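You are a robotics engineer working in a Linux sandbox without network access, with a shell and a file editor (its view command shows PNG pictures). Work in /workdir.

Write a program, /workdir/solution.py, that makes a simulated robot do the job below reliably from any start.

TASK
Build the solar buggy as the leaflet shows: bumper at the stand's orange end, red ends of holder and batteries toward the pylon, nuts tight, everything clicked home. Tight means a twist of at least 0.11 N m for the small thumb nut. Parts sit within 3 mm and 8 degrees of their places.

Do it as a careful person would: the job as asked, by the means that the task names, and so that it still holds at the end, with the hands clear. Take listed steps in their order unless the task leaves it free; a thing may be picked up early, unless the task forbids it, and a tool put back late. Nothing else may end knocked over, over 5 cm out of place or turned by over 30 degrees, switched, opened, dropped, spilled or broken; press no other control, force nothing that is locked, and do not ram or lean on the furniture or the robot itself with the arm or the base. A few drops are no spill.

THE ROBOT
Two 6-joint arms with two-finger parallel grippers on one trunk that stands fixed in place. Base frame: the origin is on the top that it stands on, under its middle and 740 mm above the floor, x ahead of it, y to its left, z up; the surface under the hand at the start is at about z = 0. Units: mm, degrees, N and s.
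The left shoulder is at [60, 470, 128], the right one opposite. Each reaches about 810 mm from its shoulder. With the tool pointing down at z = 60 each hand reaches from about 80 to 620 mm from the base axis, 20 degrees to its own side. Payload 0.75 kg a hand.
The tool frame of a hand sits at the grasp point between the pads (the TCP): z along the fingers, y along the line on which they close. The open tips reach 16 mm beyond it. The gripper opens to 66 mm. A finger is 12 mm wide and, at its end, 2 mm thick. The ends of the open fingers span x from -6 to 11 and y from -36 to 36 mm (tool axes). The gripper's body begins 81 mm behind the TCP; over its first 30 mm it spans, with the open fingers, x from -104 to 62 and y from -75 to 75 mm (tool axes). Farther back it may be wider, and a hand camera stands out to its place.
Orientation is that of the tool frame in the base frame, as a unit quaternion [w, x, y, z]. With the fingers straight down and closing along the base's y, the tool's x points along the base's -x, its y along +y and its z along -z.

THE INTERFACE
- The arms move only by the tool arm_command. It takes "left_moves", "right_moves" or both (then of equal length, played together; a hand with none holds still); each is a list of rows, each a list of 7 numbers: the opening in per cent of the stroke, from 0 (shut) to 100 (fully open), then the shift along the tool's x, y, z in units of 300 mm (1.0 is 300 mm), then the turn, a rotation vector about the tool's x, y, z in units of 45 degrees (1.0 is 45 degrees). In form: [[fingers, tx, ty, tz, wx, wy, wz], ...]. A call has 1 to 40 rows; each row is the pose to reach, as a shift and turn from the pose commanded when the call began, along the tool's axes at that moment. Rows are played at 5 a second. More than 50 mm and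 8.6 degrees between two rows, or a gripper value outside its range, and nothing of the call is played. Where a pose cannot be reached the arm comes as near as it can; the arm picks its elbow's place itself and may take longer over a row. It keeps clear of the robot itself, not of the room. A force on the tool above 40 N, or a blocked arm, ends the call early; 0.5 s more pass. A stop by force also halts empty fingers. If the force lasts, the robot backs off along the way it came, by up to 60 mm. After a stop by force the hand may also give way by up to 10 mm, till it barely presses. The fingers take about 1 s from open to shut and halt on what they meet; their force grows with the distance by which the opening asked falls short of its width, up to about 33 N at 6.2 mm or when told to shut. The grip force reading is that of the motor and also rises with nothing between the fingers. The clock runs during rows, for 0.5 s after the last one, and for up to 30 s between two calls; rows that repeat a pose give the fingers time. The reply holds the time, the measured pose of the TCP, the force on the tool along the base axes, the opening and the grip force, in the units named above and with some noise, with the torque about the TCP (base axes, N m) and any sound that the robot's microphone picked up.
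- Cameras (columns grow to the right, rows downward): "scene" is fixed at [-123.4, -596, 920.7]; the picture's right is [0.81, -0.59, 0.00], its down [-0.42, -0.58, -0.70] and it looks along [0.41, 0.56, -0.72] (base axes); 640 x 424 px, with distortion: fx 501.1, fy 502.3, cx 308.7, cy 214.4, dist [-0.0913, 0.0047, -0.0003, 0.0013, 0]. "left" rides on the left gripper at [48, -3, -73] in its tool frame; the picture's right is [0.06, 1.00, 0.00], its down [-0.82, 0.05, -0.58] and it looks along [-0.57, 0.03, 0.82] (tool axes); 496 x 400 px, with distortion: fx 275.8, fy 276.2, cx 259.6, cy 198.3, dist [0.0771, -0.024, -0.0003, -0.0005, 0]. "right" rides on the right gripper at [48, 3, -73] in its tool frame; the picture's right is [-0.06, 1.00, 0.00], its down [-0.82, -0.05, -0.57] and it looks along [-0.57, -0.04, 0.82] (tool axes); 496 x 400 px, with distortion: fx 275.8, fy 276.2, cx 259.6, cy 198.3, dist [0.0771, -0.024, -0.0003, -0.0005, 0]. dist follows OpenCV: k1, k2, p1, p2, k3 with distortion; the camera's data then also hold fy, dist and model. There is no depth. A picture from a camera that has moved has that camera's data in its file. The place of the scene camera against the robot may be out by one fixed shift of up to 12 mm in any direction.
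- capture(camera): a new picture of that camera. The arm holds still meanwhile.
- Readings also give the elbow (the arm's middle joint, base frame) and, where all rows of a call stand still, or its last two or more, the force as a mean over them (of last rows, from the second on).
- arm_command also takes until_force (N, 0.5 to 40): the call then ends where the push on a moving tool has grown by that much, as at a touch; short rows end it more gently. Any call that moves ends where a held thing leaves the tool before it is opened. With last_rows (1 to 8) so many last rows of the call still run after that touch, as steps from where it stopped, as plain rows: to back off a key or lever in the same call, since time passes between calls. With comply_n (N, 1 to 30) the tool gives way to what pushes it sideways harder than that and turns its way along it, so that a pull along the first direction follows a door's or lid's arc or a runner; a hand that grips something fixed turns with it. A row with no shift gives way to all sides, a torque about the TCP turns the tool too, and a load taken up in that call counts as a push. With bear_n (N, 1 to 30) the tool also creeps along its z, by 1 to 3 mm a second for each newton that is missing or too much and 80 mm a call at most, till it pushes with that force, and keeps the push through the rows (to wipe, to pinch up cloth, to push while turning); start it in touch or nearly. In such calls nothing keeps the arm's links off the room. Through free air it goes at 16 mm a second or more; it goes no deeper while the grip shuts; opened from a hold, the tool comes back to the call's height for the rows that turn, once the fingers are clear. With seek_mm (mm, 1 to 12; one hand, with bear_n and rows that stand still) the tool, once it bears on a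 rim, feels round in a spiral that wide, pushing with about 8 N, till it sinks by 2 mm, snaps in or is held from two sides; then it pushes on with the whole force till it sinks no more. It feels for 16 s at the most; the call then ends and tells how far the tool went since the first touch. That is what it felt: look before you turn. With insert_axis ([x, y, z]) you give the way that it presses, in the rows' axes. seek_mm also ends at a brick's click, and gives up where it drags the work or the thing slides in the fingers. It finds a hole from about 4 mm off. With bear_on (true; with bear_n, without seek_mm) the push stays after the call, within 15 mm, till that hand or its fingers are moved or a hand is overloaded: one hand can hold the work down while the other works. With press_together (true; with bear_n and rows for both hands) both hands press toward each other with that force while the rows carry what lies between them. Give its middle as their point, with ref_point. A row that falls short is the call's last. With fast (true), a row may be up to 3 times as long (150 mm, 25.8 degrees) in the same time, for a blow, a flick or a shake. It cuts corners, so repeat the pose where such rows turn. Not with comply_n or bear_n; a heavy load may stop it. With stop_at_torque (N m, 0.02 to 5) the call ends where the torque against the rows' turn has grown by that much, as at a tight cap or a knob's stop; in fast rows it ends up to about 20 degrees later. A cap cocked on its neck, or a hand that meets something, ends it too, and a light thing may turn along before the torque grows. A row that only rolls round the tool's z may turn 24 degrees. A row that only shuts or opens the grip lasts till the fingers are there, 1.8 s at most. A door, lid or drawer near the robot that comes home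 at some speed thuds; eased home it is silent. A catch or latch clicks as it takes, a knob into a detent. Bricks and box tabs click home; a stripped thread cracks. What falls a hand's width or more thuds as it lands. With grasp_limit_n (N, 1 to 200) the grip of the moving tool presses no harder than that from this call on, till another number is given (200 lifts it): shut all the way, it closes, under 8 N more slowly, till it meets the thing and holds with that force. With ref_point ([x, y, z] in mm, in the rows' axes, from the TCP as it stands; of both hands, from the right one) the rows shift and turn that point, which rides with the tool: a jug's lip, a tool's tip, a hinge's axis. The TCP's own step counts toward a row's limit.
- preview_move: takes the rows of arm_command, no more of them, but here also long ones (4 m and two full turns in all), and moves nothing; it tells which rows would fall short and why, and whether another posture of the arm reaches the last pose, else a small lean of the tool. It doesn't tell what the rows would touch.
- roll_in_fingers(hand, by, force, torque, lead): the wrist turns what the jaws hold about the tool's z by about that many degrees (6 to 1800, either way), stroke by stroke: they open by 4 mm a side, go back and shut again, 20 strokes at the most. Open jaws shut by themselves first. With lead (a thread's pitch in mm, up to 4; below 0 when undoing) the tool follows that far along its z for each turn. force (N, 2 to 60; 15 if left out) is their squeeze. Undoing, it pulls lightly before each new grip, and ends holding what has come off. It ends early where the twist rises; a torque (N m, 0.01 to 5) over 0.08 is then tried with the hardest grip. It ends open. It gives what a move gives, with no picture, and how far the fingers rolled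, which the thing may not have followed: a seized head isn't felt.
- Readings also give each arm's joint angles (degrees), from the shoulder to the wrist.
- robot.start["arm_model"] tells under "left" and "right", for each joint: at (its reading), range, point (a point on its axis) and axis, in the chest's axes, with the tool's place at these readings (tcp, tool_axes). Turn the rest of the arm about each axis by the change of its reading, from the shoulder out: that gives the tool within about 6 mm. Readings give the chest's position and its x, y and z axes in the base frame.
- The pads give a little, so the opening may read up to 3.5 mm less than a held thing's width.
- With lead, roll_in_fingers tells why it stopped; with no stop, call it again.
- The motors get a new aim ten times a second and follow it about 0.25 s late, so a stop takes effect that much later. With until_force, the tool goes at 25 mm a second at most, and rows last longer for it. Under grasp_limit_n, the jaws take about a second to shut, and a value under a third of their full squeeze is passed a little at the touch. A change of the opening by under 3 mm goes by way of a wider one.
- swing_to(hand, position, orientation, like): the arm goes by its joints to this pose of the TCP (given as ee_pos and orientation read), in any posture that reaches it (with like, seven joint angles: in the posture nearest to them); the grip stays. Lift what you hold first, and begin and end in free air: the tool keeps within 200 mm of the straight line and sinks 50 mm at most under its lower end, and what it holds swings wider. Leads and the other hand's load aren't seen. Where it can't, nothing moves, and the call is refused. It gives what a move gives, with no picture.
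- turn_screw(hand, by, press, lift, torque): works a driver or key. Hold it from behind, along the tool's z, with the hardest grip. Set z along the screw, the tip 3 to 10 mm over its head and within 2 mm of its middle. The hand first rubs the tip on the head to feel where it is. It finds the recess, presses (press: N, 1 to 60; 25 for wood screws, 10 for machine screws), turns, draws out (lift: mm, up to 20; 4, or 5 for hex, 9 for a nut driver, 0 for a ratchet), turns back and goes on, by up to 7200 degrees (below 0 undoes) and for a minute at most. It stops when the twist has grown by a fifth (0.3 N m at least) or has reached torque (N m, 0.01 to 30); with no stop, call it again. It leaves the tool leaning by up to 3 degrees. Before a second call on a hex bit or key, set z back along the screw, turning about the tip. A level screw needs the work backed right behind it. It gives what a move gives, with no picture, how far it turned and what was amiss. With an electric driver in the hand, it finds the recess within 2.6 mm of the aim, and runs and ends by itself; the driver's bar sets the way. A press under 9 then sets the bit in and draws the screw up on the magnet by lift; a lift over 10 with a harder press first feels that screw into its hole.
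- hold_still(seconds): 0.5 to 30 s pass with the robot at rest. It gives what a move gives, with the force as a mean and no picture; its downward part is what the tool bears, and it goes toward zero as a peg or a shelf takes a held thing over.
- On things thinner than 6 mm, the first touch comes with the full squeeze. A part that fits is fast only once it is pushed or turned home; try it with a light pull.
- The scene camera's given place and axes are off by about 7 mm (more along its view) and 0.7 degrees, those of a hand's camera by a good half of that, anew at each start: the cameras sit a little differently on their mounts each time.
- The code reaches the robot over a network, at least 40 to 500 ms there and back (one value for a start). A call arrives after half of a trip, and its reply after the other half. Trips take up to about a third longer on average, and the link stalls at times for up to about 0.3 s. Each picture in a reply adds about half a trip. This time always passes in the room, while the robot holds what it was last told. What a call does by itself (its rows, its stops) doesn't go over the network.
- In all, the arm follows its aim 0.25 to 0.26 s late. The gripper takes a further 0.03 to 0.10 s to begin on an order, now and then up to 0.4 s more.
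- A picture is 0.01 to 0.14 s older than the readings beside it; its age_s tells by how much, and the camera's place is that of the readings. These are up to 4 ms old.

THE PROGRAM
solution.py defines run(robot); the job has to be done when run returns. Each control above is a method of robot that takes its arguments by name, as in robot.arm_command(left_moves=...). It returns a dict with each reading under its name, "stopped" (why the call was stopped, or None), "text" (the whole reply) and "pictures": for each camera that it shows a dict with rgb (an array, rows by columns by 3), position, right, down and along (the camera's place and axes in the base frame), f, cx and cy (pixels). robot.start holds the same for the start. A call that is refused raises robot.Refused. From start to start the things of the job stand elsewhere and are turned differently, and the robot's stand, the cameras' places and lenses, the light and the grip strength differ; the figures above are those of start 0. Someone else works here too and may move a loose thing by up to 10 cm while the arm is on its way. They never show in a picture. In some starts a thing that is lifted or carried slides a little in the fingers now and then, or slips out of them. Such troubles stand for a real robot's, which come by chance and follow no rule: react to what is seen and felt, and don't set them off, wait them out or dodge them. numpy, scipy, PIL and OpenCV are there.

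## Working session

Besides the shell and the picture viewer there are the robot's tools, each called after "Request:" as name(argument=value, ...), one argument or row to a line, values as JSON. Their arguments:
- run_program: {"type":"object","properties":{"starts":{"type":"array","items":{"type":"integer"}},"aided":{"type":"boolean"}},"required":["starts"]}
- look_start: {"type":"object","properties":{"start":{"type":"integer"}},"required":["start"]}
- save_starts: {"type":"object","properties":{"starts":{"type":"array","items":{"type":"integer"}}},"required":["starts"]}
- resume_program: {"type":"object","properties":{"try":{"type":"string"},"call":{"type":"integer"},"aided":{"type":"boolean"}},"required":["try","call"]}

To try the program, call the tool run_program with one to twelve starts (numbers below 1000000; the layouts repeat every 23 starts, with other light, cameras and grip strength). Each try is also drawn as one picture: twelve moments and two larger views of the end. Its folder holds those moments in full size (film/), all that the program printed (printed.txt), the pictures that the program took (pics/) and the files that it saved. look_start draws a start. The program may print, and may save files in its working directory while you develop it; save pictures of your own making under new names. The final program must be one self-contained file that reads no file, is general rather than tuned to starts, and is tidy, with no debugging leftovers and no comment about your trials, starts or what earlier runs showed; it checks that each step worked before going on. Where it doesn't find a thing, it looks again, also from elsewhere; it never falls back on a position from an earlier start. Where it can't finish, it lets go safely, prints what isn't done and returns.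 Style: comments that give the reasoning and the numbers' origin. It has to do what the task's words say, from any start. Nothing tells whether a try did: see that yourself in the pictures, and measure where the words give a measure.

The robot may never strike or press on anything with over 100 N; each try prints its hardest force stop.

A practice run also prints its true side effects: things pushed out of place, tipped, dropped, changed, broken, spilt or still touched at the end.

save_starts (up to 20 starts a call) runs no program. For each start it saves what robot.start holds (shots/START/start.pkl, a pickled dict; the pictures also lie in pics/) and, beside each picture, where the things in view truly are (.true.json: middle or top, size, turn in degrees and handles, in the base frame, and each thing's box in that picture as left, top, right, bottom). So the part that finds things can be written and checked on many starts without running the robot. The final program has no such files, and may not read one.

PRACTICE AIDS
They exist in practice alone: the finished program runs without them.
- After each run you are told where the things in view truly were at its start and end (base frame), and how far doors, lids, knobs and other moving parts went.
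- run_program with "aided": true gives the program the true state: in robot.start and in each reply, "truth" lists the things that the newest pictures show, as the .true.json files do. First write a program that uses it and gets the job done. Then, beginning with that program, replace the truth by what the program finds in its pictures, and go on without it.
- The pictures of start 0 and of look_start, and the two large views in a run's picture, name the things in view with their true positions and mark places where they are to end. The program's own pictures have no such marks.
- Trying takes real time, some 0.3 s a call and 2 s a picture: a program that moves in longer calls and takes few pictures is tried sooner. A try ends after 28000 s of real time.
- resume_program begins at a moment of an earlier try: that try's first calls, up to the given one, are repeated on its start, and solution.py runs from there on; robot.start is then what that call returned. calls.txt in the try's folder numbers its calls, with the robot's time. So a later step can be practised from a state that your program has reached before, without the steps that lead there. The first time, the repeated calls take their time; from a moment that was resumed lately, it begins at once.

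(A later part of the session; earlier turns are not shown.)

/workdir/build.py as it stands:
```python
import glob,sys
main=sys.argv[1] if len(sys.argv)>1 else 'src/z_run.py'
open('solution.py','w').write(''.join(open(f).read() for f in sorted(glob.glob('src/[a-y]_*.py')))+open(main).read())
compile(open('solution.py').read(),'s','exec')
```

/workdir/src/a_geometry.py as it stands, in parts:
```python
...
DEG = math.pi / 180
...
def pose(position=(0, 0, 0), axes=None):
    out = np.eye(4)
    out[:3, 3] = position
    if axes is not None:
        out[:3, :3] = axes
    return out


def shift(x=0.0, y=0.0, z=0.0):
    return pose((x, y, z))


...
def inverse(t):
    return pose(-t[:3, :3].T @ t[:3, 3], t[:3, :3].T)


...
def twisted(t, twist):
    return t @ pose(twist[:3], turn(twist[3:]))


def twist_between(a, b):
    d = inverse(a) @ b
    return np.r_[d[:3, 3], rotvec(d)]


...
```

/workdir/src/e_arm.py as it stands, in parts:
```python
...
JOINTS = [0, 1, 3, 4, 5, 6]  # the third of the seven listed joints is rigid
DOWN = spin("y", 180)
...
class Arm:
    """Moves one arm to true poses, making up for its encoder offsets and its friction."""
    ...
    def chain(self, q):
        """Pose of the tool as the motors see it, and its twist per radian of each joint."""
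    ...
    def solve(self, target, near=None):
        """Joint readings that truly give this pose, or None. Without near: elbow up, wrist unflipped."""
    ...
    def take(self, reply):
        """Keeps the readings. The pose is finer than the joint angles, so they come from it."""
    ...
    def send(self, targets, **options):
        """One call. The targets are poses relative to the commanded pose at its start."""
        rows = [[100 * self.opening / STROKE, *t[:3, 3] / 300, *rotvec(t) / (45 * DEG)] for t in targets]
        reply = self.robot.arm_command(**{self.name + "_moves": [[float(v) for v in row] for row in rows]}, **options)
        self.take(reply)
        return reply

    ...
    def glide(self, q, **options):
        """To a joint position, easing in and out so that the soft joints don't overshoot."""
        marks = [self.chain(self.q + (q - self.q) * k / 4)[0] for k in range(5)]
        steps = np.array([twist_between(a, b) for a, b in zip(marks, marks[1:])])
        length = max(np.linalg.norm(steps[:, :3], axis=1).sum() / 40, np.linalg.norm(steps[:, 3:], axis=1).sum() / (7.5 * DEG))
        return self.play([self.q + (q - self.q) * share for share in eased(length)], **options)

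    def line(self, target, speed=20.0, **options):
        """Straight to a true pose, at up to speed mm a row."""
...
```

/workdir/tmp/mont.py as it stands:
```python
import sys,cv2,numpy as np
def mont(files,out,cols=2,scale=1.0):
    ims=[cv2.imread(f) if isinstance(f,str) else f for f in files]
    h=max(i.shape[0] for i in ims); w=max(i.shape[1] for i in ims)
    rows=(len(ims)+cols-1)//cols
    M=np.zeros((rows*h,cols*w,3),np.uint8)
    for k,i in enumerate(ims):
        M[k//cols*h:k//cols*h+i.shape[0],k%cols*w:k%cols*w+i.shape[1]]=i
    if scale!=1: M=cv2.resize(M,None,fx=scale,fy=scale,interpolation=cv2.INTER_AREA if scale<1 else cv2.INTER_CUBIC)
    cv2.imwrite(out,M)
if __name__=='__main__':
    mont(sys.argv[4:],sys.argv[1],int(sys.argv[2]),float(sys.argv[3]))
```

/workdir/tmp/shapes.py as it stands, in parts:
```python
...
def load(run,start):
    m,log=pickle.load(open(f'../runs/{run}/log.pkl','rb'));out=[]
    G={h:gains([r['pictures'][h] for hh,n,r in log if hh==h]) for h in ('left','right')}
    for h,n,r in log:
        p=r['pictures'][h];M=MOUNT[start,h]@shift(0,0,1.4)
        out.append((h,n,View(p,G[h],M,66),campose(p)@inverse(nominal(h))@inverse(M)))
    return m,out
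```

Request:
run_program(
  starts=[0,2],
)

```text
start 0: the program ran to its end; ended at 367 s after 247 calls; force stops 0; side effects: none; picture: runs/009_start0/film.png
truly, at the start (base frame, mm): buggy chassis middle [131.0, -4.0, 28.0], turned -107.0 degrees; wheel axle middle [457.0, -68.0, 22.0], turned 79.0 degrees; wheel axle middle [236.0, 334.0, 22.0], turned 5.0 degrees; panel spacer middle [381.0, -124.0, 18.0], turned -143.0 degrees; panel spacer middle [363.0, -348.0, 18.0], turned 139.0 degrees; roof panel middle [475.0, -174.0, 14.0], turned -101.0 degrees; buggy motor middle [310.0, -315.0, 8.0], turned -155.0 degrees; axle keeper middle [239.0, 150.0, 5.0], turned -107.0 degrees; axle keeper middle [463.0, 408.0, 5.0], turned -172.0 degrees; bumper middle [392.0, 253.0, 7.0], turned -142.0 degrees; twin cell holder middle [485.0, 143.0, 9.0], turned 113.0 degrees; solar battery middle [470.0, 45.0, 7.0], turned -18.0 degrees; solar battery middle [351.0, 157.0, 7.0], turned -68.0 degrees; switch block middle [529.0, -280.0, 9.0], turned -120.0 degrees; small thumb nut middle [261.0, -95.0, 7.0], turned -117.0 degrees; small thumb nut middle [371.0, -201.0, 7.0], turned -34.0 degrees
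truly, at the end (base frame, mm): buggy chassis middle [131.0, -4.0, 28.0], turned -107.0 degrees; wheel axle middle [457.0, -68.0, 22.0], turned 79.0 degrees; wheel axle middle [236.0, 334.0, 22.0], turned 5.0 degrees; panel spacer middle [363.0, -348.0, 18.0], turned 139.0 degrees; roof panel middle [475.0, -174.0, 14.0], turned -101.0 degrees; buggy motor middle [310.0, -315.0, 8.0], turned -155.0 degrees; axle keeper middle [239.0, 150.0, 5.0], turned -107.0 degrees; axle keeper middle [463.0, 408.0, 5.0], turned -172.0 degrees; bumper middle [392.0, 253.0, 7.0], turned -142.0 degrees; twin cell holder middle [485.0, 143.0, 9.0], turned 113.0 degrees; solar battery middle [470.0, 45.0, 7.0], turned -18.0 degrees; solar battery middle [351.0, 157.0, 7.0], turned -68.0 degrees; switch block middle [529.0, -280.0, 9.0], turned -120.0 degrees; small thumb nut middle [261.0, -95.0, 7.0], turned -117.0 degrees; small thumb nut middle [371.0, -201.0, 7.0], turned -34.0 degrees; motor pylon middle [316.0, -227.0, 34.0], turned -57.0 degrees
('right', 366.8, array([1.04038785e+00, 6.50223613e-01, 9.93556854e-01, 1.12222845e-03,
       1.53470200e+00, 1.03423263e+00]), array([ 1.04288598,  0.65349477,  1.01314411, -0.00164039,  1.52277074,
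        1.03627704]), [59.7, 37.5, 0.0, 57.9, -0.1, 87.3, 59.4], [321.8, -21.8, 101.8], [-0.011, -0.003, 1.0, -0.021], [-3.8, -6.3, -2.4])

start 2: the program ran to its end; ended at 295 s after 247 calls; force stops 0; side effects: none; picture: runs/009_start2/film.png
truly, at the start (base frame, mm): buggy chassis middle [397.0, 23.0, 28.0], turned -89.0 degrees; wheel axle middle [250.0, 204.0, 22.0], turned -55.0 degrees; wheel axle middle [84.0, 263.0, 22.0], turned 97.0 degrees; panel spacer middle [215.0, -131.0, 18.0], turned -77.0 degrees; panel spacer middle [390.0, -268.0, 18.0], turned 128.0 degrees; roof panel middle [442.0, -172.0, 14.0], turned -88.0 degrees; buggy motor middle [375.0, -184.0, 8.0], turned 177.0 degrees; axle keeper middle [86.0, 45.0, 5.0], turned -107.0 degrees; axle keeper middle [564.0, 254.0, 5.0], turned -41.0 degrees; bumper middle [367.0, 262.0, 7.0], turned -176.0 degrees; twin cell holder middle [440.0, 190.0, 9.0], turned -90.0 degrees; solar battery middle [491.0, 244.0, 7.0], turned 93.0 degrees; solar battery middle [210.0, 37.0, 7.0], turned 8.0 degrees; switch block middle [120.0, -90.0, 9.0], turned -74.0 degrees; small thumb nut middle [226.0, -181.0, 7.0], turned -36.0 degrees; small thumb nut middle [222.0, -254.0, 7.0], turned -157.0 degrees
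truly, at the end (base frame, mm): buggy chassis middle [397.0, 23.0, 28.0], turned -89.0 degrees; wheel axle middle [250.0, 204.0, 22.0], turned -55.0 degrees; wheel axle middle [84.0, 263.0, 22.0], turned 97.0 degrees; panel spacer middle [215.0, -131.0, 18.0], turned -77.0 degrees; panel spacer middle [390.0, -268.0, 18.0], turned 128.0 degrees; roof panel middle [442.0, -172.0, 14.0], turned -88.0 degrees; buggy motor middle [375.0, -184.0, 8.0], turned 177.0 degrees; axle keeper middle [86.0, 45.0, 5.0], turned -107.0 degrees; axle keeper middle [564.0, 254.0, 5.0], turned -41.0 degrees; bumper middle [367.0, 262.0, 7.0], turned -176.0 degrees; twin cell holder middle [440.0, 190.0, 9.0], turned -90.0 degrees; solar battery middle [491.0, 244.0, 7.0], turned 93.0 degrees; solar battery middle [210.0, 37.0, 7.0], turned 8.0 degrees; switch block middle [120.0, -90.0, 9.0], turned -74.0 degrees; small thumb nut middle [226.0, -181.0, 7.0], turned -36.0 degrees; small thumb nut middle [222.0, -254.0, 7.0], turned -157.0 degrees
('right', 295.3, array([1.04044423e+00, 6.51817033e-01, 9.90323360e-01, 1.21036676e-03,
       1.53629786e+00, 1.03420808e+00]), array([1.04169000e+00, 6.56907092e-01, 1.00411249e+00, 9.32084484e-04,
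       1.53209158e+00, 1.03882754e+00]), [59.7, 37.6, 0.0, 57.6, 0.0, 87.7, 59.5], [321.8, -22.1, 102.6], [-0.013, -0.001, 1.0, -0.022], [-5.1, -8.9, -1.9])
```

```bash
cd /workdir/tmp && cat > plot.py <<'E'
import cv2,numpy as np
COL=[(200,0,0),(0,0,220),(0,150,0),(0,140,255),(180,0,180),(0,0,0)]
def plot(series,w=600,h=200,title='',dots=True,xs=None):
    im=np.full((h,w,3),255,np.uint8)
    ys=np.concatenate([np.asarray(s,float) for s in series]);lo,hi=np.nanmin(ys),np.nanmax(ys);hi+=1e-9
    xs=xs or [np.arange(len(s)) for s in series];xa=np.concatenate(xs);x0,x1=xa.min(),xa.max()+1e-9
    st=10**np.floor(np.log10((hi-lo)/1.5));st*=1 if (hi-lo)/st<8 else 2
    for v in np.arange(np.ceil(lo/st)*st,hi,st):
        y=int(h-8-(v-lo)/(hi-lo)*(h-16));cv2.line(im,(0,y),(w,y),(220,220,220),1);cv2.putText(im,f'{v:.3g}',(0,y),0,.35,(90,90,90))
    for k,(x,s) in enumerate(zip(xs,series)):
        p=np.c_[30+(np.asarray(x)-x0)/(x1-x0)*(w-35),h-8-(np.asarray(s)-lo)/(hi-lo)*(h-16)].astype(np.int32)
        cv2.polylines(im,[p],False,COL[k%6],1,cv2.LINE_AA)
        if dots:
            for q in p: cv2.circle(im,tuple(int(v) for v in q),1,COL[k%6],-1)
    cv2.putText(im,title+f' x:{x0:.3g}..{x1:.3g}',(60,12),0,.4,(0,0,0));cv2.rectangle(im,(0,0),(w-1,h-1),(0,0,0))
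    return im
E
cat > v2.py <<'E'
from core import *
from plot import plot
log=pickle.load(open(f'../runs/{sys.argv[1]}/log.pkl','rb'))
ims=[]
for j in range(6):
  for h in ('left','right'):
    L=[l for l in log if l[0]==h];c=np.degrees([l[2] for l in L]);q=np.degrees([l[3] for l in L]);r=np.array([l[4] for l in L])[:,JOINTS]
    ims.append(plot([c[:,j]-c[0,j],q[:,j]-c[0,j],r[:,j]-c[0,j]],900,210,f'{h} {j}'))
mont(ims,'m.png',2)
E
python3 v2.py 009_start0
```

```text
(no output)
```

View /workdir/tmp/m.png

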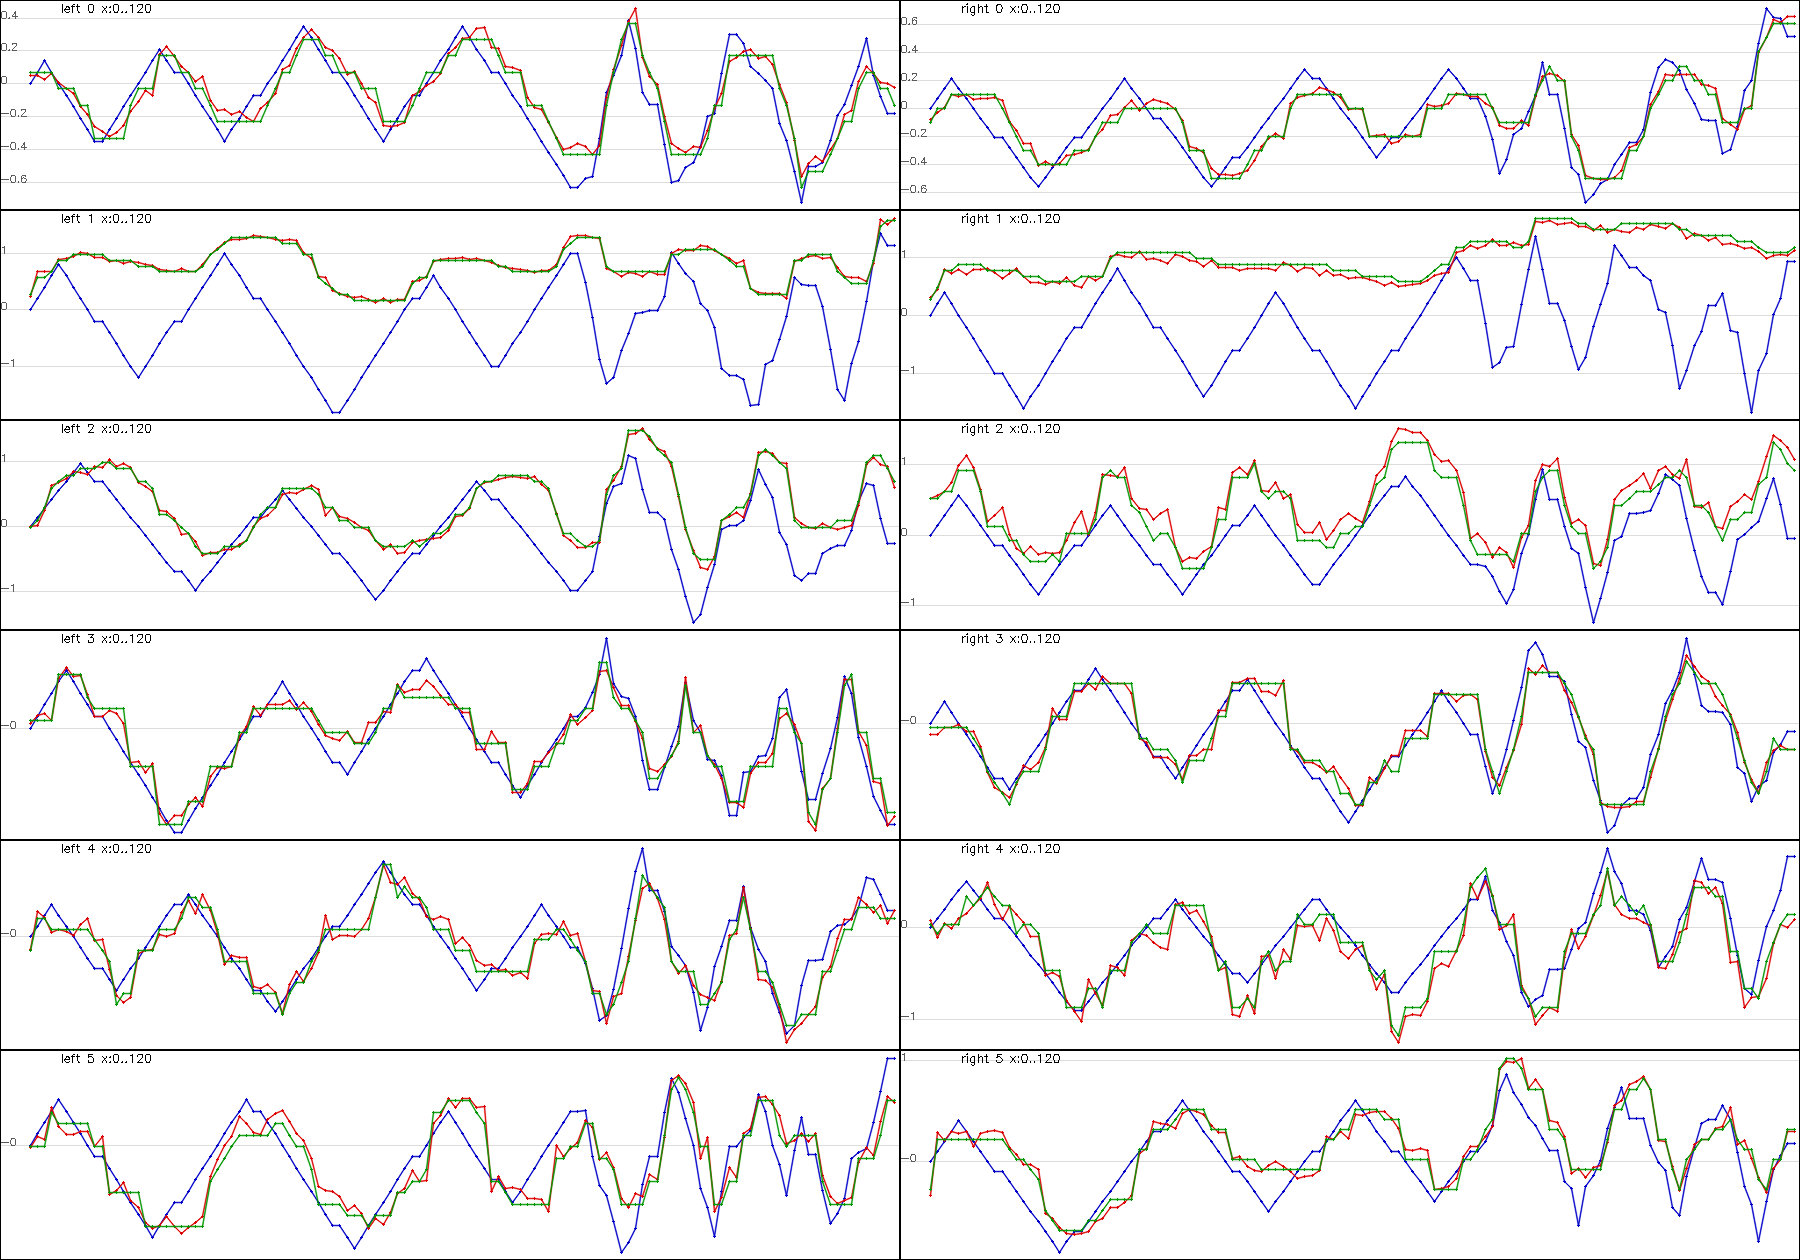

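```bash
cd /workdir && cat > exp/hyst2.py <<'E'

import pickle,time
def run(robot):
    arms=[Arm(robot,n) for n in ('left','right')];log=[]
    rng=np.random.default_rng(1)
    for a,(x,y) in zip(arms,((330,90),(330,-20))):
        a.take(robot.hold_still(seconds=0.5))
        T=shift(x,y,100)@DOWN
        if a.name=='right':
            l=arms[0]; l.glide(l.solve(shift(260,340,240)@DOWN))
        qq=Rotation.from_matrix(T[:3,:3]).as_quat()
        r=robot.swing_to(hand=a.name,position=list(T[:3,3]),orientation=[qq[3],*qq[:3]]);a.take(r)
        qc=a.solve(T,a.q);q0=qc.copy()
        up=a.solve(shift(z=10)@T,q0)-q0
        print(np.degrees(up))
        sg=np.where(abs(up)>.1*DEG,np.sign(up),1)
        band=np.array([.2,1.3,.45,.3,.3,.3])*DEG
        for style in 'ABCDEF':
          for k in range(10):
            qn=a.solve(shift(*rng.uniform(-1.5,1.5,3))@T,q0)
            if style=='A': far=up*1.5+2*band*sg*[0,1,1,0,1,0];sh=[1,1,1,.8,.6,.4,.25,.12,.04,0,0,0]
            if style=='B': far=up*1.5+2*band*sg+sg*np.array([.4,0,.4,.6,.6,.6])*DEG;sh=[1,1,1,.8,.6,.4,.25,.12,.04,0,0,0]
            if style=='C': far=up*1.5+2*band*sg+sg*np.array([.4,0,.4,.6,.6,.6])*DEG;sh=[1,1,1,.75,.5,.25,0,0,0]
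            if style=='D': far=up*1.5+2*band*sg+sg*np.array([.4,0,.4,.6,.6,.6])*DEG;sh=[1,1,1,0,0,0,0]
            if style=='E': far=2.5*band;sh=[(-1)**i*(1-i/20) for i in range(20)]+[0,0]
            if style=='F': far=2.5*band;sh=[(-1)**(i//2)*(1-i/24) for i in range(24)]+[0,0]
            rel=[inverse(a.chain(qc)[0])@a.chain(qn+far*s)[0] for s in sh];qc=qn
            rel=[twisted(np.eye(4),twist_between(np.eye(4),rel[0])/2)]+rel
            try: r=a.send(rel)
            except robot.Refused as e: print(style,e);raise
            log.append((a.name,style,qc.copy(),{k:v for k,v in r.items() if k!='text'}))
    pickle.dump(({k:v for k,v in robot.start.items() if k!='pictures'},log),open('log.pkl','wb'))
E
python3 build.py exp/hyst2.py
```

```text
(no output)
```

Request:
run_program(
  starts=[0,2],
)

```text
start 0: the program crashed; ended at 128 s after 43 calls; force stops 0; side effects: none; picture: runs/010_start0/film.png
truly, at the start (base frame, mm): buggy chassis middle [131.0, -4.0, 28.0], turned -107.0 degrees; wheel axle middle [457.0, -68.0, 22.0], turned 79.0 degrees; wheel axle middle [236.0, 334.0, 22.0], turned 5.0 degrees; panel spacer middle [381.0, -124.0, 18.0], turned -143.0 degrees; panel spacer middle [363.0, -348.0, 18.0], turned 139.0 degrees; roof panel middle [475.0, -174.0, 14.0], turned -101.0 degrees; buggy motor middle [310.0, -315.0, 8.0], turned -155.0 degrees; axle keeper middle [239.0, 150.0, 5.0], turned -107.0 degrees; axle keeper middle [463.0, 408.0, 5.0], turned -172.0 degrees; bumper middle [392.0, 253.0, 7.0], turned -142.0 degrees; twin cell holder middle [485.0, 143.0, 9.0], turned 113.0 degrees; solar battery middle [470.0, 45.0, 7.0], turned -18.0 degrees; solar battery middle [351.0, 157.0, 7.0], turned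 -68.0 degrees; switch block middle [529.0, -280.0, 9.0], turned -120.0 degrees; small thumb nut middle [261.0, -95.0, 7.0], turned -117.0 degrees; small thumb nut middle [371.0, -201.0, 7.0], turned -34.0 degrees
truly, at the end (base frame, mm): buggy chassis middle [131.0, -4.0, 28.0], turned -107.0 degrees; wheel axle middle [457.0, -68.0, 22.0], turned 79.0 degrees; wheel axle middle [236.0, 334.0, 22.0], turned 5.0 degrees; panel spacer middle [381.0, -124.0, 18.0], turned -143.0 degrees; panel spacer middle [363.0, -348.0, 18.0], turned 139.0 degrees; roof panel middle [475.0, -174.0, 14.0], turned -101.0 degrees; buggy motor middle [310.0, -315.0, 8.0], turned -155.0 degrees; axle keeper middle [239.0, 150.0, 5.0], turned -107.0 degrees; axle keeper middle [463.0, 408.0, 5.0], turned -172.0 degrees; bumper middle [392.0, 253.0, 7.0], turned -142.0 degrees; twin cell holder middle [485.0, 143.0, 9.0], turned 113.0 degrees; solar battery middle [470.0, 45.0, 7.0], turned -18.0 degrees; solar battery middle [351.0, 157.0, 7.0], turned -68.0 degrees; switch block middle [529.0, -280.0, 9.0], turned -120.0 degrees; small thumb nut middle [261.0, -95.0, 7.0], turned -117.0 degrees; small thumb nut middle [371.0, -201.0, 7.0], turned -34.0 degrees
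[-7.84968592e-08 -4.92807410e-01 -1.18014645e+00 -3.25398570e-04
  1.67295350e+00  1.23659366e-03]
E row 3 steps farther than a row can; nothing moved
Traceback (most recent call last):
  File "solution.py", line 667, in run
    try: r=a.send(rel)
           ~~~~~~^^^^^
  File "solution.py", line 565, in send
    reply = self.robot.arm_command(**{self.name + "_moves": [[float(v) for v in row] for row in rows]}, **options)
Refused: row 3 steps farther than a row can; nothing moved

start 2: the program crashed; ended at 116 s after 43 calls; force stops 0; side effects: none; picture: runs/010_start2/film.png
truly, at the start (base frame, mm): buggy chassis middle [397.0, 23.0, 28.0], turned -89.0 degrees; wheel axle middle [250.0, 204.0, 22.0], turned -55.0 degrees; wheel axle middle [84.0, 263.0, 22.0], turned 97.0 degrees; panel spacer middle [215.0, -131.0, 18.0], turned -77.0 degrees; panel spacer middle [390.0, -268.0, 18.0], turned 128.0 degrees; roof panel middle [442.0, -172.0, 14.0], turned -88.0 degrees; buggy motor middle [375.0, -184.0, 8.0], turned 177.0 degrees; axle keeper middle [86.0, 45.0, 5.0], turned -107.0 degrees; axle keeper middle [564.0, 254.0, 5.0], turned -41.0 degrees; bumper middle [367.0, 262.0, 7.0], turned -176.0 degrees; twin cell holder middle [440.0, 190.0, 9.0], turned -90.0 degrees; solar battery middle [491.0, 244.0, 7.0], turned 93.0 degrees; solar battery middle [210.0, 37.0, 7.0], turned 8.0 degrees; switch block middle [120.0, -90.0, 9.0], turned -74.0 degrees; small thumb nut middle [226.0, -181.0, 7.0], turned -36.0 degrees; small thumb nut middle [222.0, -254.0, 7.0], turned -157.0 degrees
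truly, at the end (base frame, mm): buggy chassis middle [397.0, 23.0, 28.0], turned -89.0 degrees; wheel axle middle [250.0, 204.0, 22.0], turned -55.0 degrees; wheel axle middle [84.0, 263.0, 22.0], turned 97.0 degrees; panel spacer middle [215.0, -131.0, 18.0], turned -77.0 degrees; panel spacer middle [390.0, -268.0, 18.0], turned 128.0 degrees; roof panel middle [442.0, -172.0, 14.0], turned -88.0 degrees; buggy motor middle [375.0, -184.0, 8.0], turned 177.0 degrees; axle keeper middle [86.0, 45.0, 5.0], turned -107.0 degrees; axle keeper middle [564.0, 254.0, 5.0], turned -41.0 degrees; bumper middle [367.0, 262.0, 7.0], turned -176.0 degrees; twin cell holder middle [440.0, 190.0, 9.0], turned -90.0 degrees; solar battery middle [491.0, 244.0, 7.0], turned 93.0 degrees; solar battery middle [210.0, 37.0, 7.0], turned 8.0 degrees; switch block middle [120.0, -90.0, 9.0], turned -74.0 degrees; small thumb nut middle [226.0, -181.0, 7.0], turned -36.0 degrees; small thumb nut middle [222.0, -254.0, 7.0], turned -157.0 degrees
[ 1.72399136e-07 -4.92178465e-01 -1.18120555e+00 -3.24123917e-04
  1.67338364e+00  1.17474535e-03]
E row 3 steps farther than a row can; nothing moved
Traceback (most recent call last):
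  File "solution.py", line 667, in run
    try: r=a.send(rel)
           ~~~~~~^^^^^
  File "solution.py", line 565, in send
    reply = self.robot.arm_command(**{self.name + "_moves": [[float(v) for v in row] for row in rows]}, **options)
Refused: row 3 steps farther than a row can; nothing moved
```

```bash
cd /workdir && sed -i 's/far=2.5\*band/far=1.7*band/g' exp/hyst2.py && python3 build.py exp/hyst2.py
```

```text
(no output)
```

Request:
run_program(
  starts=[0,2],
)

```text
start 0: the program ran to its end; ended at 498 s after 125 calls; force stops 0; side effects: none; picture: runs/011_start0/film.png
truly, at the start (base frame, mm): buggy chassis middle [131.0, -4.0, 28.0], turned -107.0 degrees; wheel axle middle [457.0, -68.0, 22.0], turned 79.0 degrees; wheel axle middle [236.0, 334.0, 22.0], turned 5.0 degrees; panel spacer middle [381.0, -124.0, 18.0], turned -143.0 degrees; panel spacer middle [363.0, -348.0, 18.0], turned 139.0 degrees; roof panel middle [475.0, -174.0, 14.0], turned -101.0 degrees; buggy motor middle [310.0, -315.0, 8.0], turned -155.0 degrees; axle keeper middle [239.0, 150.0, 5.0], turned -107.0 degrees; axle keeper middle [463.0, 408.0, 5.0], turned -172.0 degrees; bumper middle [392.0, 253.0, 7.0], turned -142.0 degrees; twin cell holder middle [485.0, 143.0, 9.0], turned 113.0 degrees; solar battery middle [470.0, 45.0, 7.0], turned -18.0 degrees; solar battery middle [351.0, 157.0, 7.0], turned -68.0 degrees; switch block middle [529.0, -280.0, 9.0], turned -120.0 degrees; small thumb nut middle [261.0, -95.0, 7.0], turned -117.0 degrees; small thumb nut middle [371.0, -201.0, 7.0], turned -34.0 degrees
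truly, at the end (base frame, mm): buggy chassis middle [131.0, -4.0, 28.0], turned -107.0 degrees; wheel axle middle [457.0, -68.0, 22.0], turned 79.0 degrees; wheel axle middle [236.0, 334.0, 22.0], turned 5.0 degrees; panel spacer middle [363.0, -348.0, 18.0], turned 139.0 degrees; roof panel middle [475.0, -174.0, 14.0], turned -101.0 degrees; buggy motor middle [310.0, -315.0, 8.0], turned -155.0 degrees; axle keeper middle [239.0, 150.0, 5.0], turned -107.0 degrees; axle keeper middle [463.0, 408.0, 5.0], turned -172.0 degrees; bumper middle [392.0, 253.0, 7.0], turned -142.0 degrees; twin cell holder middle [485.0, 143.0, 9.0], turned 113.0 degrees; solar battery middle [470.0, 45.0, 7.0], turned -18.0 degrees; solar battery middle [351.0, 157.0, 7.0], turned -68.0 degrees; switch block middle [529.0, -280.0, 9.0], turned -120.0 degrees; small thumb nut middle [261.0, -95.0, 7.0], turned -117.0 degrees; small thumb nut middle [371.0, -201.0, 7.0], turned -34.0 degrees; motor pylon middle [316.0, -227.0, 34.0], turned -57.0 degrees
[-8.48751436e-08 -4.92807395e-01 -1.18014646e+00 -3.25383292e-04
  1.67295353e+00  1.23656430e-03]
[ 6.81538290e-08 -2.46987627e-01 -1.48481003e+00 -1.86098861e-04
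  1.73179724e+00  1.27267660e-03]

start 2: the program ran to its end; ended at 462 s after 125 calls; force stops 0; side effects: none; picture: runs/011_start2/film.png
truly, at the start (base frame, mm): buggy chassis middle [397.0, 23.0, 28.0], turned -89.0 degrees; wheel axle middle [250.0, 204.0, 22.0], turned -55.0 degrees; wheel axle middle [84.0, 263.0, 22.0], turned 97.0 degrees; panel spacer middle [215.0, -131.0, 18.0], turned -77.0 degrees; panel spacer middle [390.0, -268.0, 18.0], turned 128.0 degrees; roof panel middle [442.0, -172.0, 14.0], turned -88.0 degrees; buggy motor middle [375.0, -184.0, 8.0], turned 177.0 degrees; axle keeper middle [86.0, 45.0, 5.0], turned -107.0 degrees; axle keeper middle [564.0, 254.0, 5.0], turned -41.0 degrees; bumper middle [367.0, 262.0, 7.0], turned -176.0 degrees; twin cell holder middle [440.0, 190.0, 9.0], turned -90.0 degrees; solar battery middle [491.0, 244.0, 7.0], turned 93.0 degrees; solar battery middle [210.0, 37.0, 7.0], turned 8.0 degrees; switch block middle [120.0, -90.0, 9.0], turned -74.0 degrees; small thumb nut middle [226.0, -181.0, 7.0], turned -36.0 degrees; small thumb nut middle [222.0, -254.0, 7.0], turned -157.0 degrees
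truly, at the end (base frame, mm): buggy chassis middle [397.0, 23.0, 28.0], turned -89.0 degrees; wheel axle middle [250.0, 204.0, 22.0], turned -55.0 degrees; wheel axle middle [84.0, 263.0, 22.0], turned 97.0 degrees; panel spacer middle [215.0, -131.0, 18.0], turned -77.0 degrees; panel spacer middle [390.0, -268.0, 18.0], turned 128.0 degrees; roof panel middle [442.0, -172.0, 14.0], turned -88.0 degrees; buggy motor middle [375.0, -184.0, 8.0], turned 177.0 degrees; axle keeper middle [86.0, 45.0, 5.0], turned -107.0 degrees; axle keeper middle [564.0, 254.0, 5.0], turned -41.0 degrees; bumper middle [367.0, 262.0, 7.0], turned -176.0 degrees; twin cell holder middle [440.0, 190.0, 9.0], turned -90.0 degrees; solar battery middle [491.0, 244.0, 7.0], turned 93.0 degrees; solar battery middle [210.0, 37.0, 7.0], turned 8.0 degrees; switch block middle [120.0, -90.0, 9.0], turned -74.0 degrees; small thumb nut middle [226.0, -181.0, 7.0], turned -36.0 degrees; small thumb nut middle [222.0, -254.0, 7.0], turned -157.0 degrees
[ 1.72399136e-07 -4.92178465e-01 -1.18120555e+00 -3.24123917e-04
  1.67338364e+00  1.17474535e-03]
[ 1.06443242e-08 -2.43697480e-01 -1.49068592e+00 -1.31336689e-04
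  1.73438298e+00  1.17447183e-03]
```

```bash
cd /workdir/tmp && cat > v3.py <<'E'
from core import *
class R: pass
for run in sys.argv[1:]:
  st,log=pickle.load(open(f'../runs/{run}/log.pkl','rb'));rb=R();rb.start=st
  for h in ('left','right'):
    a=Arm(rb,h)
    for s in sorted({l[1] for l in log}):
        L=[l for l in log if l[0]==h and l[1]==s]
        e=np.array([np.array(l[3][h+'_ee_pos'])-a.chain(l[2])[0][:3,3] for l in L]);dq=np.array([np.array(l[3][h+'_joint angles'])[JOINTS]-np.degrees(l[2]) for l in L])
        print(h,s,'mean',e.mean(0),'sd',e.std(0),'| q mean',dq.mean(0),'sd',dq.std(0))
E
python3 v3.py 011_start0 011_start2
```

```text
left A mean [ 0.06  0.29 -2.27] sd [0.65 0.33 0.56] | q mean [-0.05  0.24  0.04  0.05  0.02 -0.18] sd [0.1  0.08 0.08 0.03 0.1  0.08]
left B mean [-1.34 -0.69 -2.06] sd [0.31 0.43 0.69] | q mean [ 0.11  0.19  0.09  0.11 -0.07  0.18] sd [0.07 0.09 0.12 0.12 0.11 0.13]
left C mean [-1.48 -0.55 -2.12] sd [0.38 0.32 0.61] | q mean [0.1  0.26 0.01 0.14 0.07 0.07] sd [0.03 0.11 0.14 0.11 0.13 0.08]
left D mean [-1.66 -1.05 -1.91] sd [0.56 0.31 0.57] | q mean [ 0.19  0.31 -0.12  0.04  0.16  0.29] sd [0.09 0.12 0.13 0.07 0.12 0.15]
left E mean [ -2.15   2.35 -14.28] sd [0.41 0.34 0.54] | q mean [ 0.05  1.48  0.46 -0.05  0.02 -0.05] sd [0.04 0.08 0.06 0.07 0.11 0.08]
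left F mean [ -1.74   2.01 -12.2 ] sd [0.37 0.4  0.52] | q mean [ 0.03  1.29  0.34 -0.01  0.07 -0.  ] sd [0.04 0.1  0.07 0.11 0.1  0.1 ]
right A mean [-0.27 -1.21 -3.66] sd [0.6  0.42 0.63] | q mean [-0.02  0.28  0.19 -0.04 -0.02 -0.13] sd [0.06 0.12 0.19 0.08 0.19 0.18]
right B mean [-2.03  0.1  -3.46] sd [0.33 0.4  0.98] | q mean [0.14 0.33 0.08 0.11 0.03 0.15] sd [0.07 0.17 0.21 0.1  0.2  0.12]
right C mean [-2.1   0.18 -2.85] sd [0.35 0.45 0.46] | q mean [ 0.14  0.4  -0.12  0.14  0.29  0.22] sd [0.04 0.14 0.19 0.09 0.15 0.09]
right D mean [-1.57  0.09 -2.57] sd [0.51 0.79 0.53] | q mean [ 0.13  0.29 -0.06  0.08  0.13  0.18] sd [0.07 0.17 0.33 0.14 0.16 0.1 ]
right E mean [ -0.91  -2.45 -18.06] sd [0.42 0.16 1.08] | q mean [-0.05  1.88  0.19 -0.02  0.09 -0.08] sd [0.05 0.13 0.1  0.07 0.11 0.08]
right F mean [ -0.62  -2.23 -15.79] sd [0.45 0.41 0.81] | q mean [-0.06  1.61  0.19 -0.03  0.04 -0.09] sd [0.05 0.07 0.09 0.08 0.11 0.12]
left A mean [-0.64  0.86 -1.95] sd [0.65 0.34 0.55] | q mean [ 0.03  0.13  0.18 -0.04 -0.01 -0.06] sd [0.07 0.12 0.11 0.06 0.07 0.11]
left B mean [-1.41 -0.11 -2.02] sd [0.62 0.35 0.89] | q mean [0.1  0.23 0.05 0.1  0.05 0.18] sd [0.07 0.12 0.19 0.09 0.15 0.21]
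left C mean [-1.86 -0.01 -2.14] sd [0.5  0.57 0.67] | q mean [0.14 0.23 0.09 0.13 0.12 0.16] sd [0.07 0.17 0.27 0.08 0.25 0.14]
left D mean [-2.91 -0.6  -1.39] sd [1.15 0.63 1.02] | q mean [0.29 0.19 0.02 0.06 0.26 0.45] sd [0.12 0.21 0.26 0.13 0.2  0.2 ]
left E mean [ -1.94   2.   -13.64] sd [0.3  0.64 1.15] | q mean [ 0.04  1.48  0.37  0.02 -0.    0.03] sd [0.06 0.15 0.09 0.08 0.08 0.08]
left F mean [ -1.66   1.88 -12.79] sd [0.26 0.47 0.9 ] | q mean [ 0.02  1.4   0.31 -0.    0.02  0.04] sd [0.06 0.12 0.07 0.08 0.12 0.13]
right A mean [-0.6  -0.38 -2.84] sd [0.46 0.49 0.75] | q mean [ 0.05  0.26  0.1   0.01  0.06 -0.01] sd [0.06 0.12 0.2  0.05 0.17 0.07]
right B mean [-1.28  0.12 -2.94] sd [0.31 0.38 0.99] | q mean [ 0.07  0.2   0.23  0.2  -0.13  0.16] sd [0.06 0.15 0.23 0.05 0.21 0.07]
right C mean [-1.69 -0.03 -2.87] sd [0.5  0.5  0.88] | q mean [ 0.11  0.21  0.19  0.12 -0.02  0.28] sd [0.07 0.21 0.41 0.07 0.36 0.05]
right D mean [-1.55  0.35 -2.67] sd [0.88 1.22 1.45] | q mean [0.1  0.27 0.08 0.13 0.02 0.17] sd [0.08 0.33 0.54 0.09 0.3  0.18]
right E mean [ -1.02  -2.49 -19.12] sd [0.63 0.53 1.13] | q mean [-0.04  1.83  0.48  0.06 -0.15 -0.03] sd [0.09 0.11 0.18 0.08 0.17 0.1 ]
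right F mean [ -0.92  -2.32 -16.01] sd [0.31 0.77 1.83] | q mean [-0.08  1.5   0.49  0.03 -0.1  -0.01] sd [0.04 0.13 0.2  0.08 0.23 0.09]
```

```bash
cd /workdir/tmp && cat > v4.py <<'E'
from core import *
from plot import plot
class R: pass
ims=[]
for run in sys.argv[1:]:
  st,log=pickle.load(open(f'../runs/{run}/log.pkl','rb'));rb=R();rb.start=st
  print(log[0][3].keys())
  for h in ('left','right'):
    a=Arm(rb,h);X=[];Y=[]
    for l in log:
        if l[0]!=h: continue
        r=l[3];q=np.radians(r[h+'_joint angles'])[JOINTS];t,J=a.chain(q)
        W=np.r_[t[:3,:3].T@r[h+'_force']/1000,t[:3,:3].T@r[h+'_ft_torque']]
        X.append(J.T@W);Y.append(np.degrees(l[2]-q))
    X=np.array(X);Y=np.array(Y)
    for j in range(6):
        p=np.polyfit(X[:,j],Y[:,j],1);print(h,j,p,'res',np.std(Y[:,j]-np.polyval(p,X[:,j])).round(2),'sd',Y[:,j].std().round(2),'tau',X[:,j].min().round(2),X[:,j].max().round(2))
E
python3 v4.py 011_start0 011_start2
```

```text
dict_keys(['stopped', 'time_s', 'left_ee_pos', 'left_orientation', 'left_force', 'left_mean force', 'left_ft_torque', 'left_finger_gap', 'left_grip_force', 'left_joint angles', 'left_elbow', 'right_ee_pos', 'right_orientation', 'right_force', 'right_mean force', 'right_ft_torque', 'right_finger_gap', 'right_grip_force', 'right_joint angles', 'right_elbow', "left joints allow a turn about the tool's z of", 'chest position', 'chest axes', 'pictures'])
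left 0 [ 0.   -0.07] res 0.1 sd 0.1 tau -0.56 0.48
left 1 [-0.58 -0.98] res 0.28 sd 0.55 tau -1.87 1.19
left 2 [-0.18 -0.24] res 0.18 sd 0.23 tau -1.75 1.41
left 3 [-0.26 -0.04] res 0.11 sd 0.11 tau -0.19 0.25
left 4 [-0.03 -0.05] res 0.13 sd 0.13 tau -0.99 0.4
left 5 [-3.41  0.  ] res 0.16 sd 0.18 tau -0.03 0.09
right 0 [-0.06 -0.04] res 0.1 sd 0.11 tau -0.5 0.65
right 1 [-0.62 -1.2 ] res 0.44 sd 0.69 tau -1.79 1.59
right 2 [-0.04 -0.1 ] res 0.24 sd 0.24 tau -2.66 1.5
right 3 [-0.22 -0.03] res 0.12 sd 0.12 tau -0.16 0.28
right 4 [-0.03 -0.1 ] res 0.19 sd 0.19 tau -1.84 1.09
right 5 [-3.7  -0.01] res 0.17 sd 0.19 tau -0.04 0.07
dict_keys(['stopped', 'time_s', 'left_ee_pos', 'left_orientation', 'left_force', 'left_mean force', 'left_ft_torque', 'left_finger_gap', 'left_grip_force', 'left_joint angles', 'left_elbow', 'right_ee_pos', 'right_orientation', 'right_force', 'right_mean force', 'right_ft_torque', 'right_finger_gap', 'right_grip_force', 'right_joint angles', 'right_elbow', "left joints allow a turn about the tool's z of", 'chest position', 'chest axes', 'pictures'])
left 0 [-0.01 -0.1 ] res 0.12 sd 0.12 tau -0.58 0.76
left 1 [-0.66 -0.98] res 0.37 sd 0.61 tau -1.7 1.43
left 2 [-0.04 -0.19] res 0.22 sd 0.22 tau -2.11 2.39
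left 3 [-0.26 -0.04] res 0.1 sd 0.11 tau -0.22 0.36
left 4 [-0.1  -0.09] res 0.18 sd 0.19 tau -1.32 1.03
left 5 [-2.49 -0.11] res 0.21 sd 0.22 tau -0.04 0.08
right 0 [-0.04 -0.03] res 0.1 sd 0.1 tau -0.44 0.67
right 1 [-0.62 -1.14] res 0.46 sd 0.71 tau -1.86 1.66
right 2 [-0.06 -0.3 ] res 0.35 sd 0.36 tau -2.11 2.01
right 3 [-0.13 -0.09] res 0.09 sd 0.1 tau -0.21 0.36
right 4 [-0.1   0.03] res 0.25 sd 0.26 tau -1.41 1.5
right 5 [-2.06 -0.08] res 0.15 sd 0.16 tau -0.04 0.07
```

```bash
cd /workdir/tmp && cat > v5.py <<'E'
from core import *
class R: pass
for run in sys.argv[1:]:
  st,log=pickle.load(open(f'../runs/{run}/log.pkl','rb'));rb=R();rb.start=st
  print(st['arm_model']['left'])
  for h in ('left','right'):
   for hh in ('left','right'):
    a=Arm(rb,h);X=[];P=[];Q=[]
    for l in log:
        if l[0]!=hh: continue
        r=l[3];q=np.radians(r[h+'_joint angles'])[JOINTS];t,J=a.chain(q)
        w,x,y,z=r[h+'_orientation'];T=pose(r[h+'_ee_pos'],Rotation.from_quat([x,y,z,w]).as_matrix())
        d=twist_between(t,T);X.append(np.r_[d[:3],np.degrees(d[3:])]);P.append(r[h+'_ee_pos']);Q.append(np.degrees(q))
    X=np.array(X);print(h,'moving' if h==hh else 'still',X.mean(0),X.std(0),'pos sd',np.std(P,0),'q sd',np.std(Q,0))
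st,log,e=pickle.load(open('../runs/008_start0/log.pkl','rb'))
print({k:v for k,v in log[0][2].items() if k!='rgb'})
E
python3 v5.py 011_start0
```

```text
{'at': [50.8, 11.12, 0.0, 77.64, 0.03, 92.04, 50.68], 'range': [[-175.0, 175.0], [-104.0, 70.0], [0.0, 0.0], [2.0, 178.0], [-175.0, 175.0], [-105.0, 126.0], [-175.0, 175.0]], 'point': [[60.0, 470.0, -48.0], [60.0, 470.0, 0.0], [60.0, 470.0, 0.0], [133.5, 379.9, 282.9], [259.8, 224.9, 287.3], [323.0, 147.4, 289.4], [322.1, 148.5, 184.7]], 'axis': [[0.0, 0.0, -1.0], [0.775, 0.632, 0.0], [0.0, 0.0, 0.0], [0.775, 0.632, 0.0], [-0.6318, 0.7748, -0.0217], [0.775, 0.632, -0.0006], [0.0093, -0.0105, 0.9999]], 'slides': [False, False, False, False, False, False, False], 'tcp': [321.3, 149.5, 89.7], 'tool_axes': [[-1.0, 0.0014, 0.0085], [0.0015, 0.9999, 0.0105], [-0.0085, 0.0105, -0.9999]]}
left moving [ 0.08 -0.14  0.02 -0.    0.01 -0.02] [0.27 0.24 0.31 0.06 0.05 0.06] pos sd [1.19 1.66 5.54] q sd [0.16 0.58 0.35 0.11 0.17 0.22]
left still [ 0.14 -0.26 -0.06  0.04 -0.03  0.05] [0.15 0.11 0.15 0.05 0.06 0.04] pos sd [0.38 0.29 0.61] q sd [0.02 0.17 0.02 0.   0.05 0.04]
right still [-0.08 -0.4   0.12 -0.01 -0.04  0.06] [0.09 0.16 0.25 0.04 0.05 0.02] pos sd [0.04 0.14 0.23] q sd [0.   0.05 0.11 0.02 0.13 0.  ]
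right moving [ 0.17 -0.23  0.05  0.01  0.01  0.02] [0.25 0.24 0.32 0.07 0.06 0.06] pos sd [1.22 1.53 6.49] q sd [0.13 0.68 0.47 0.12 0.25 0.2 ]
{'position': array([219.1, 396.9, 319.6]), 'right': array([-0.06,  1.  ,  0.01]), 'down': array([0.86, 0.05, 0.51]), 'along': array([ 0.51,  0.04, -0.86]), 'f': 275.8, 'cx': 259.6, 'cy': 198.3, 'fy': 276.2, 'dist': array([ 0.08, -0.02, -0.  , -0.  ,  0.  ]), 'model': 'radial', 'age_s': 0.022}
```

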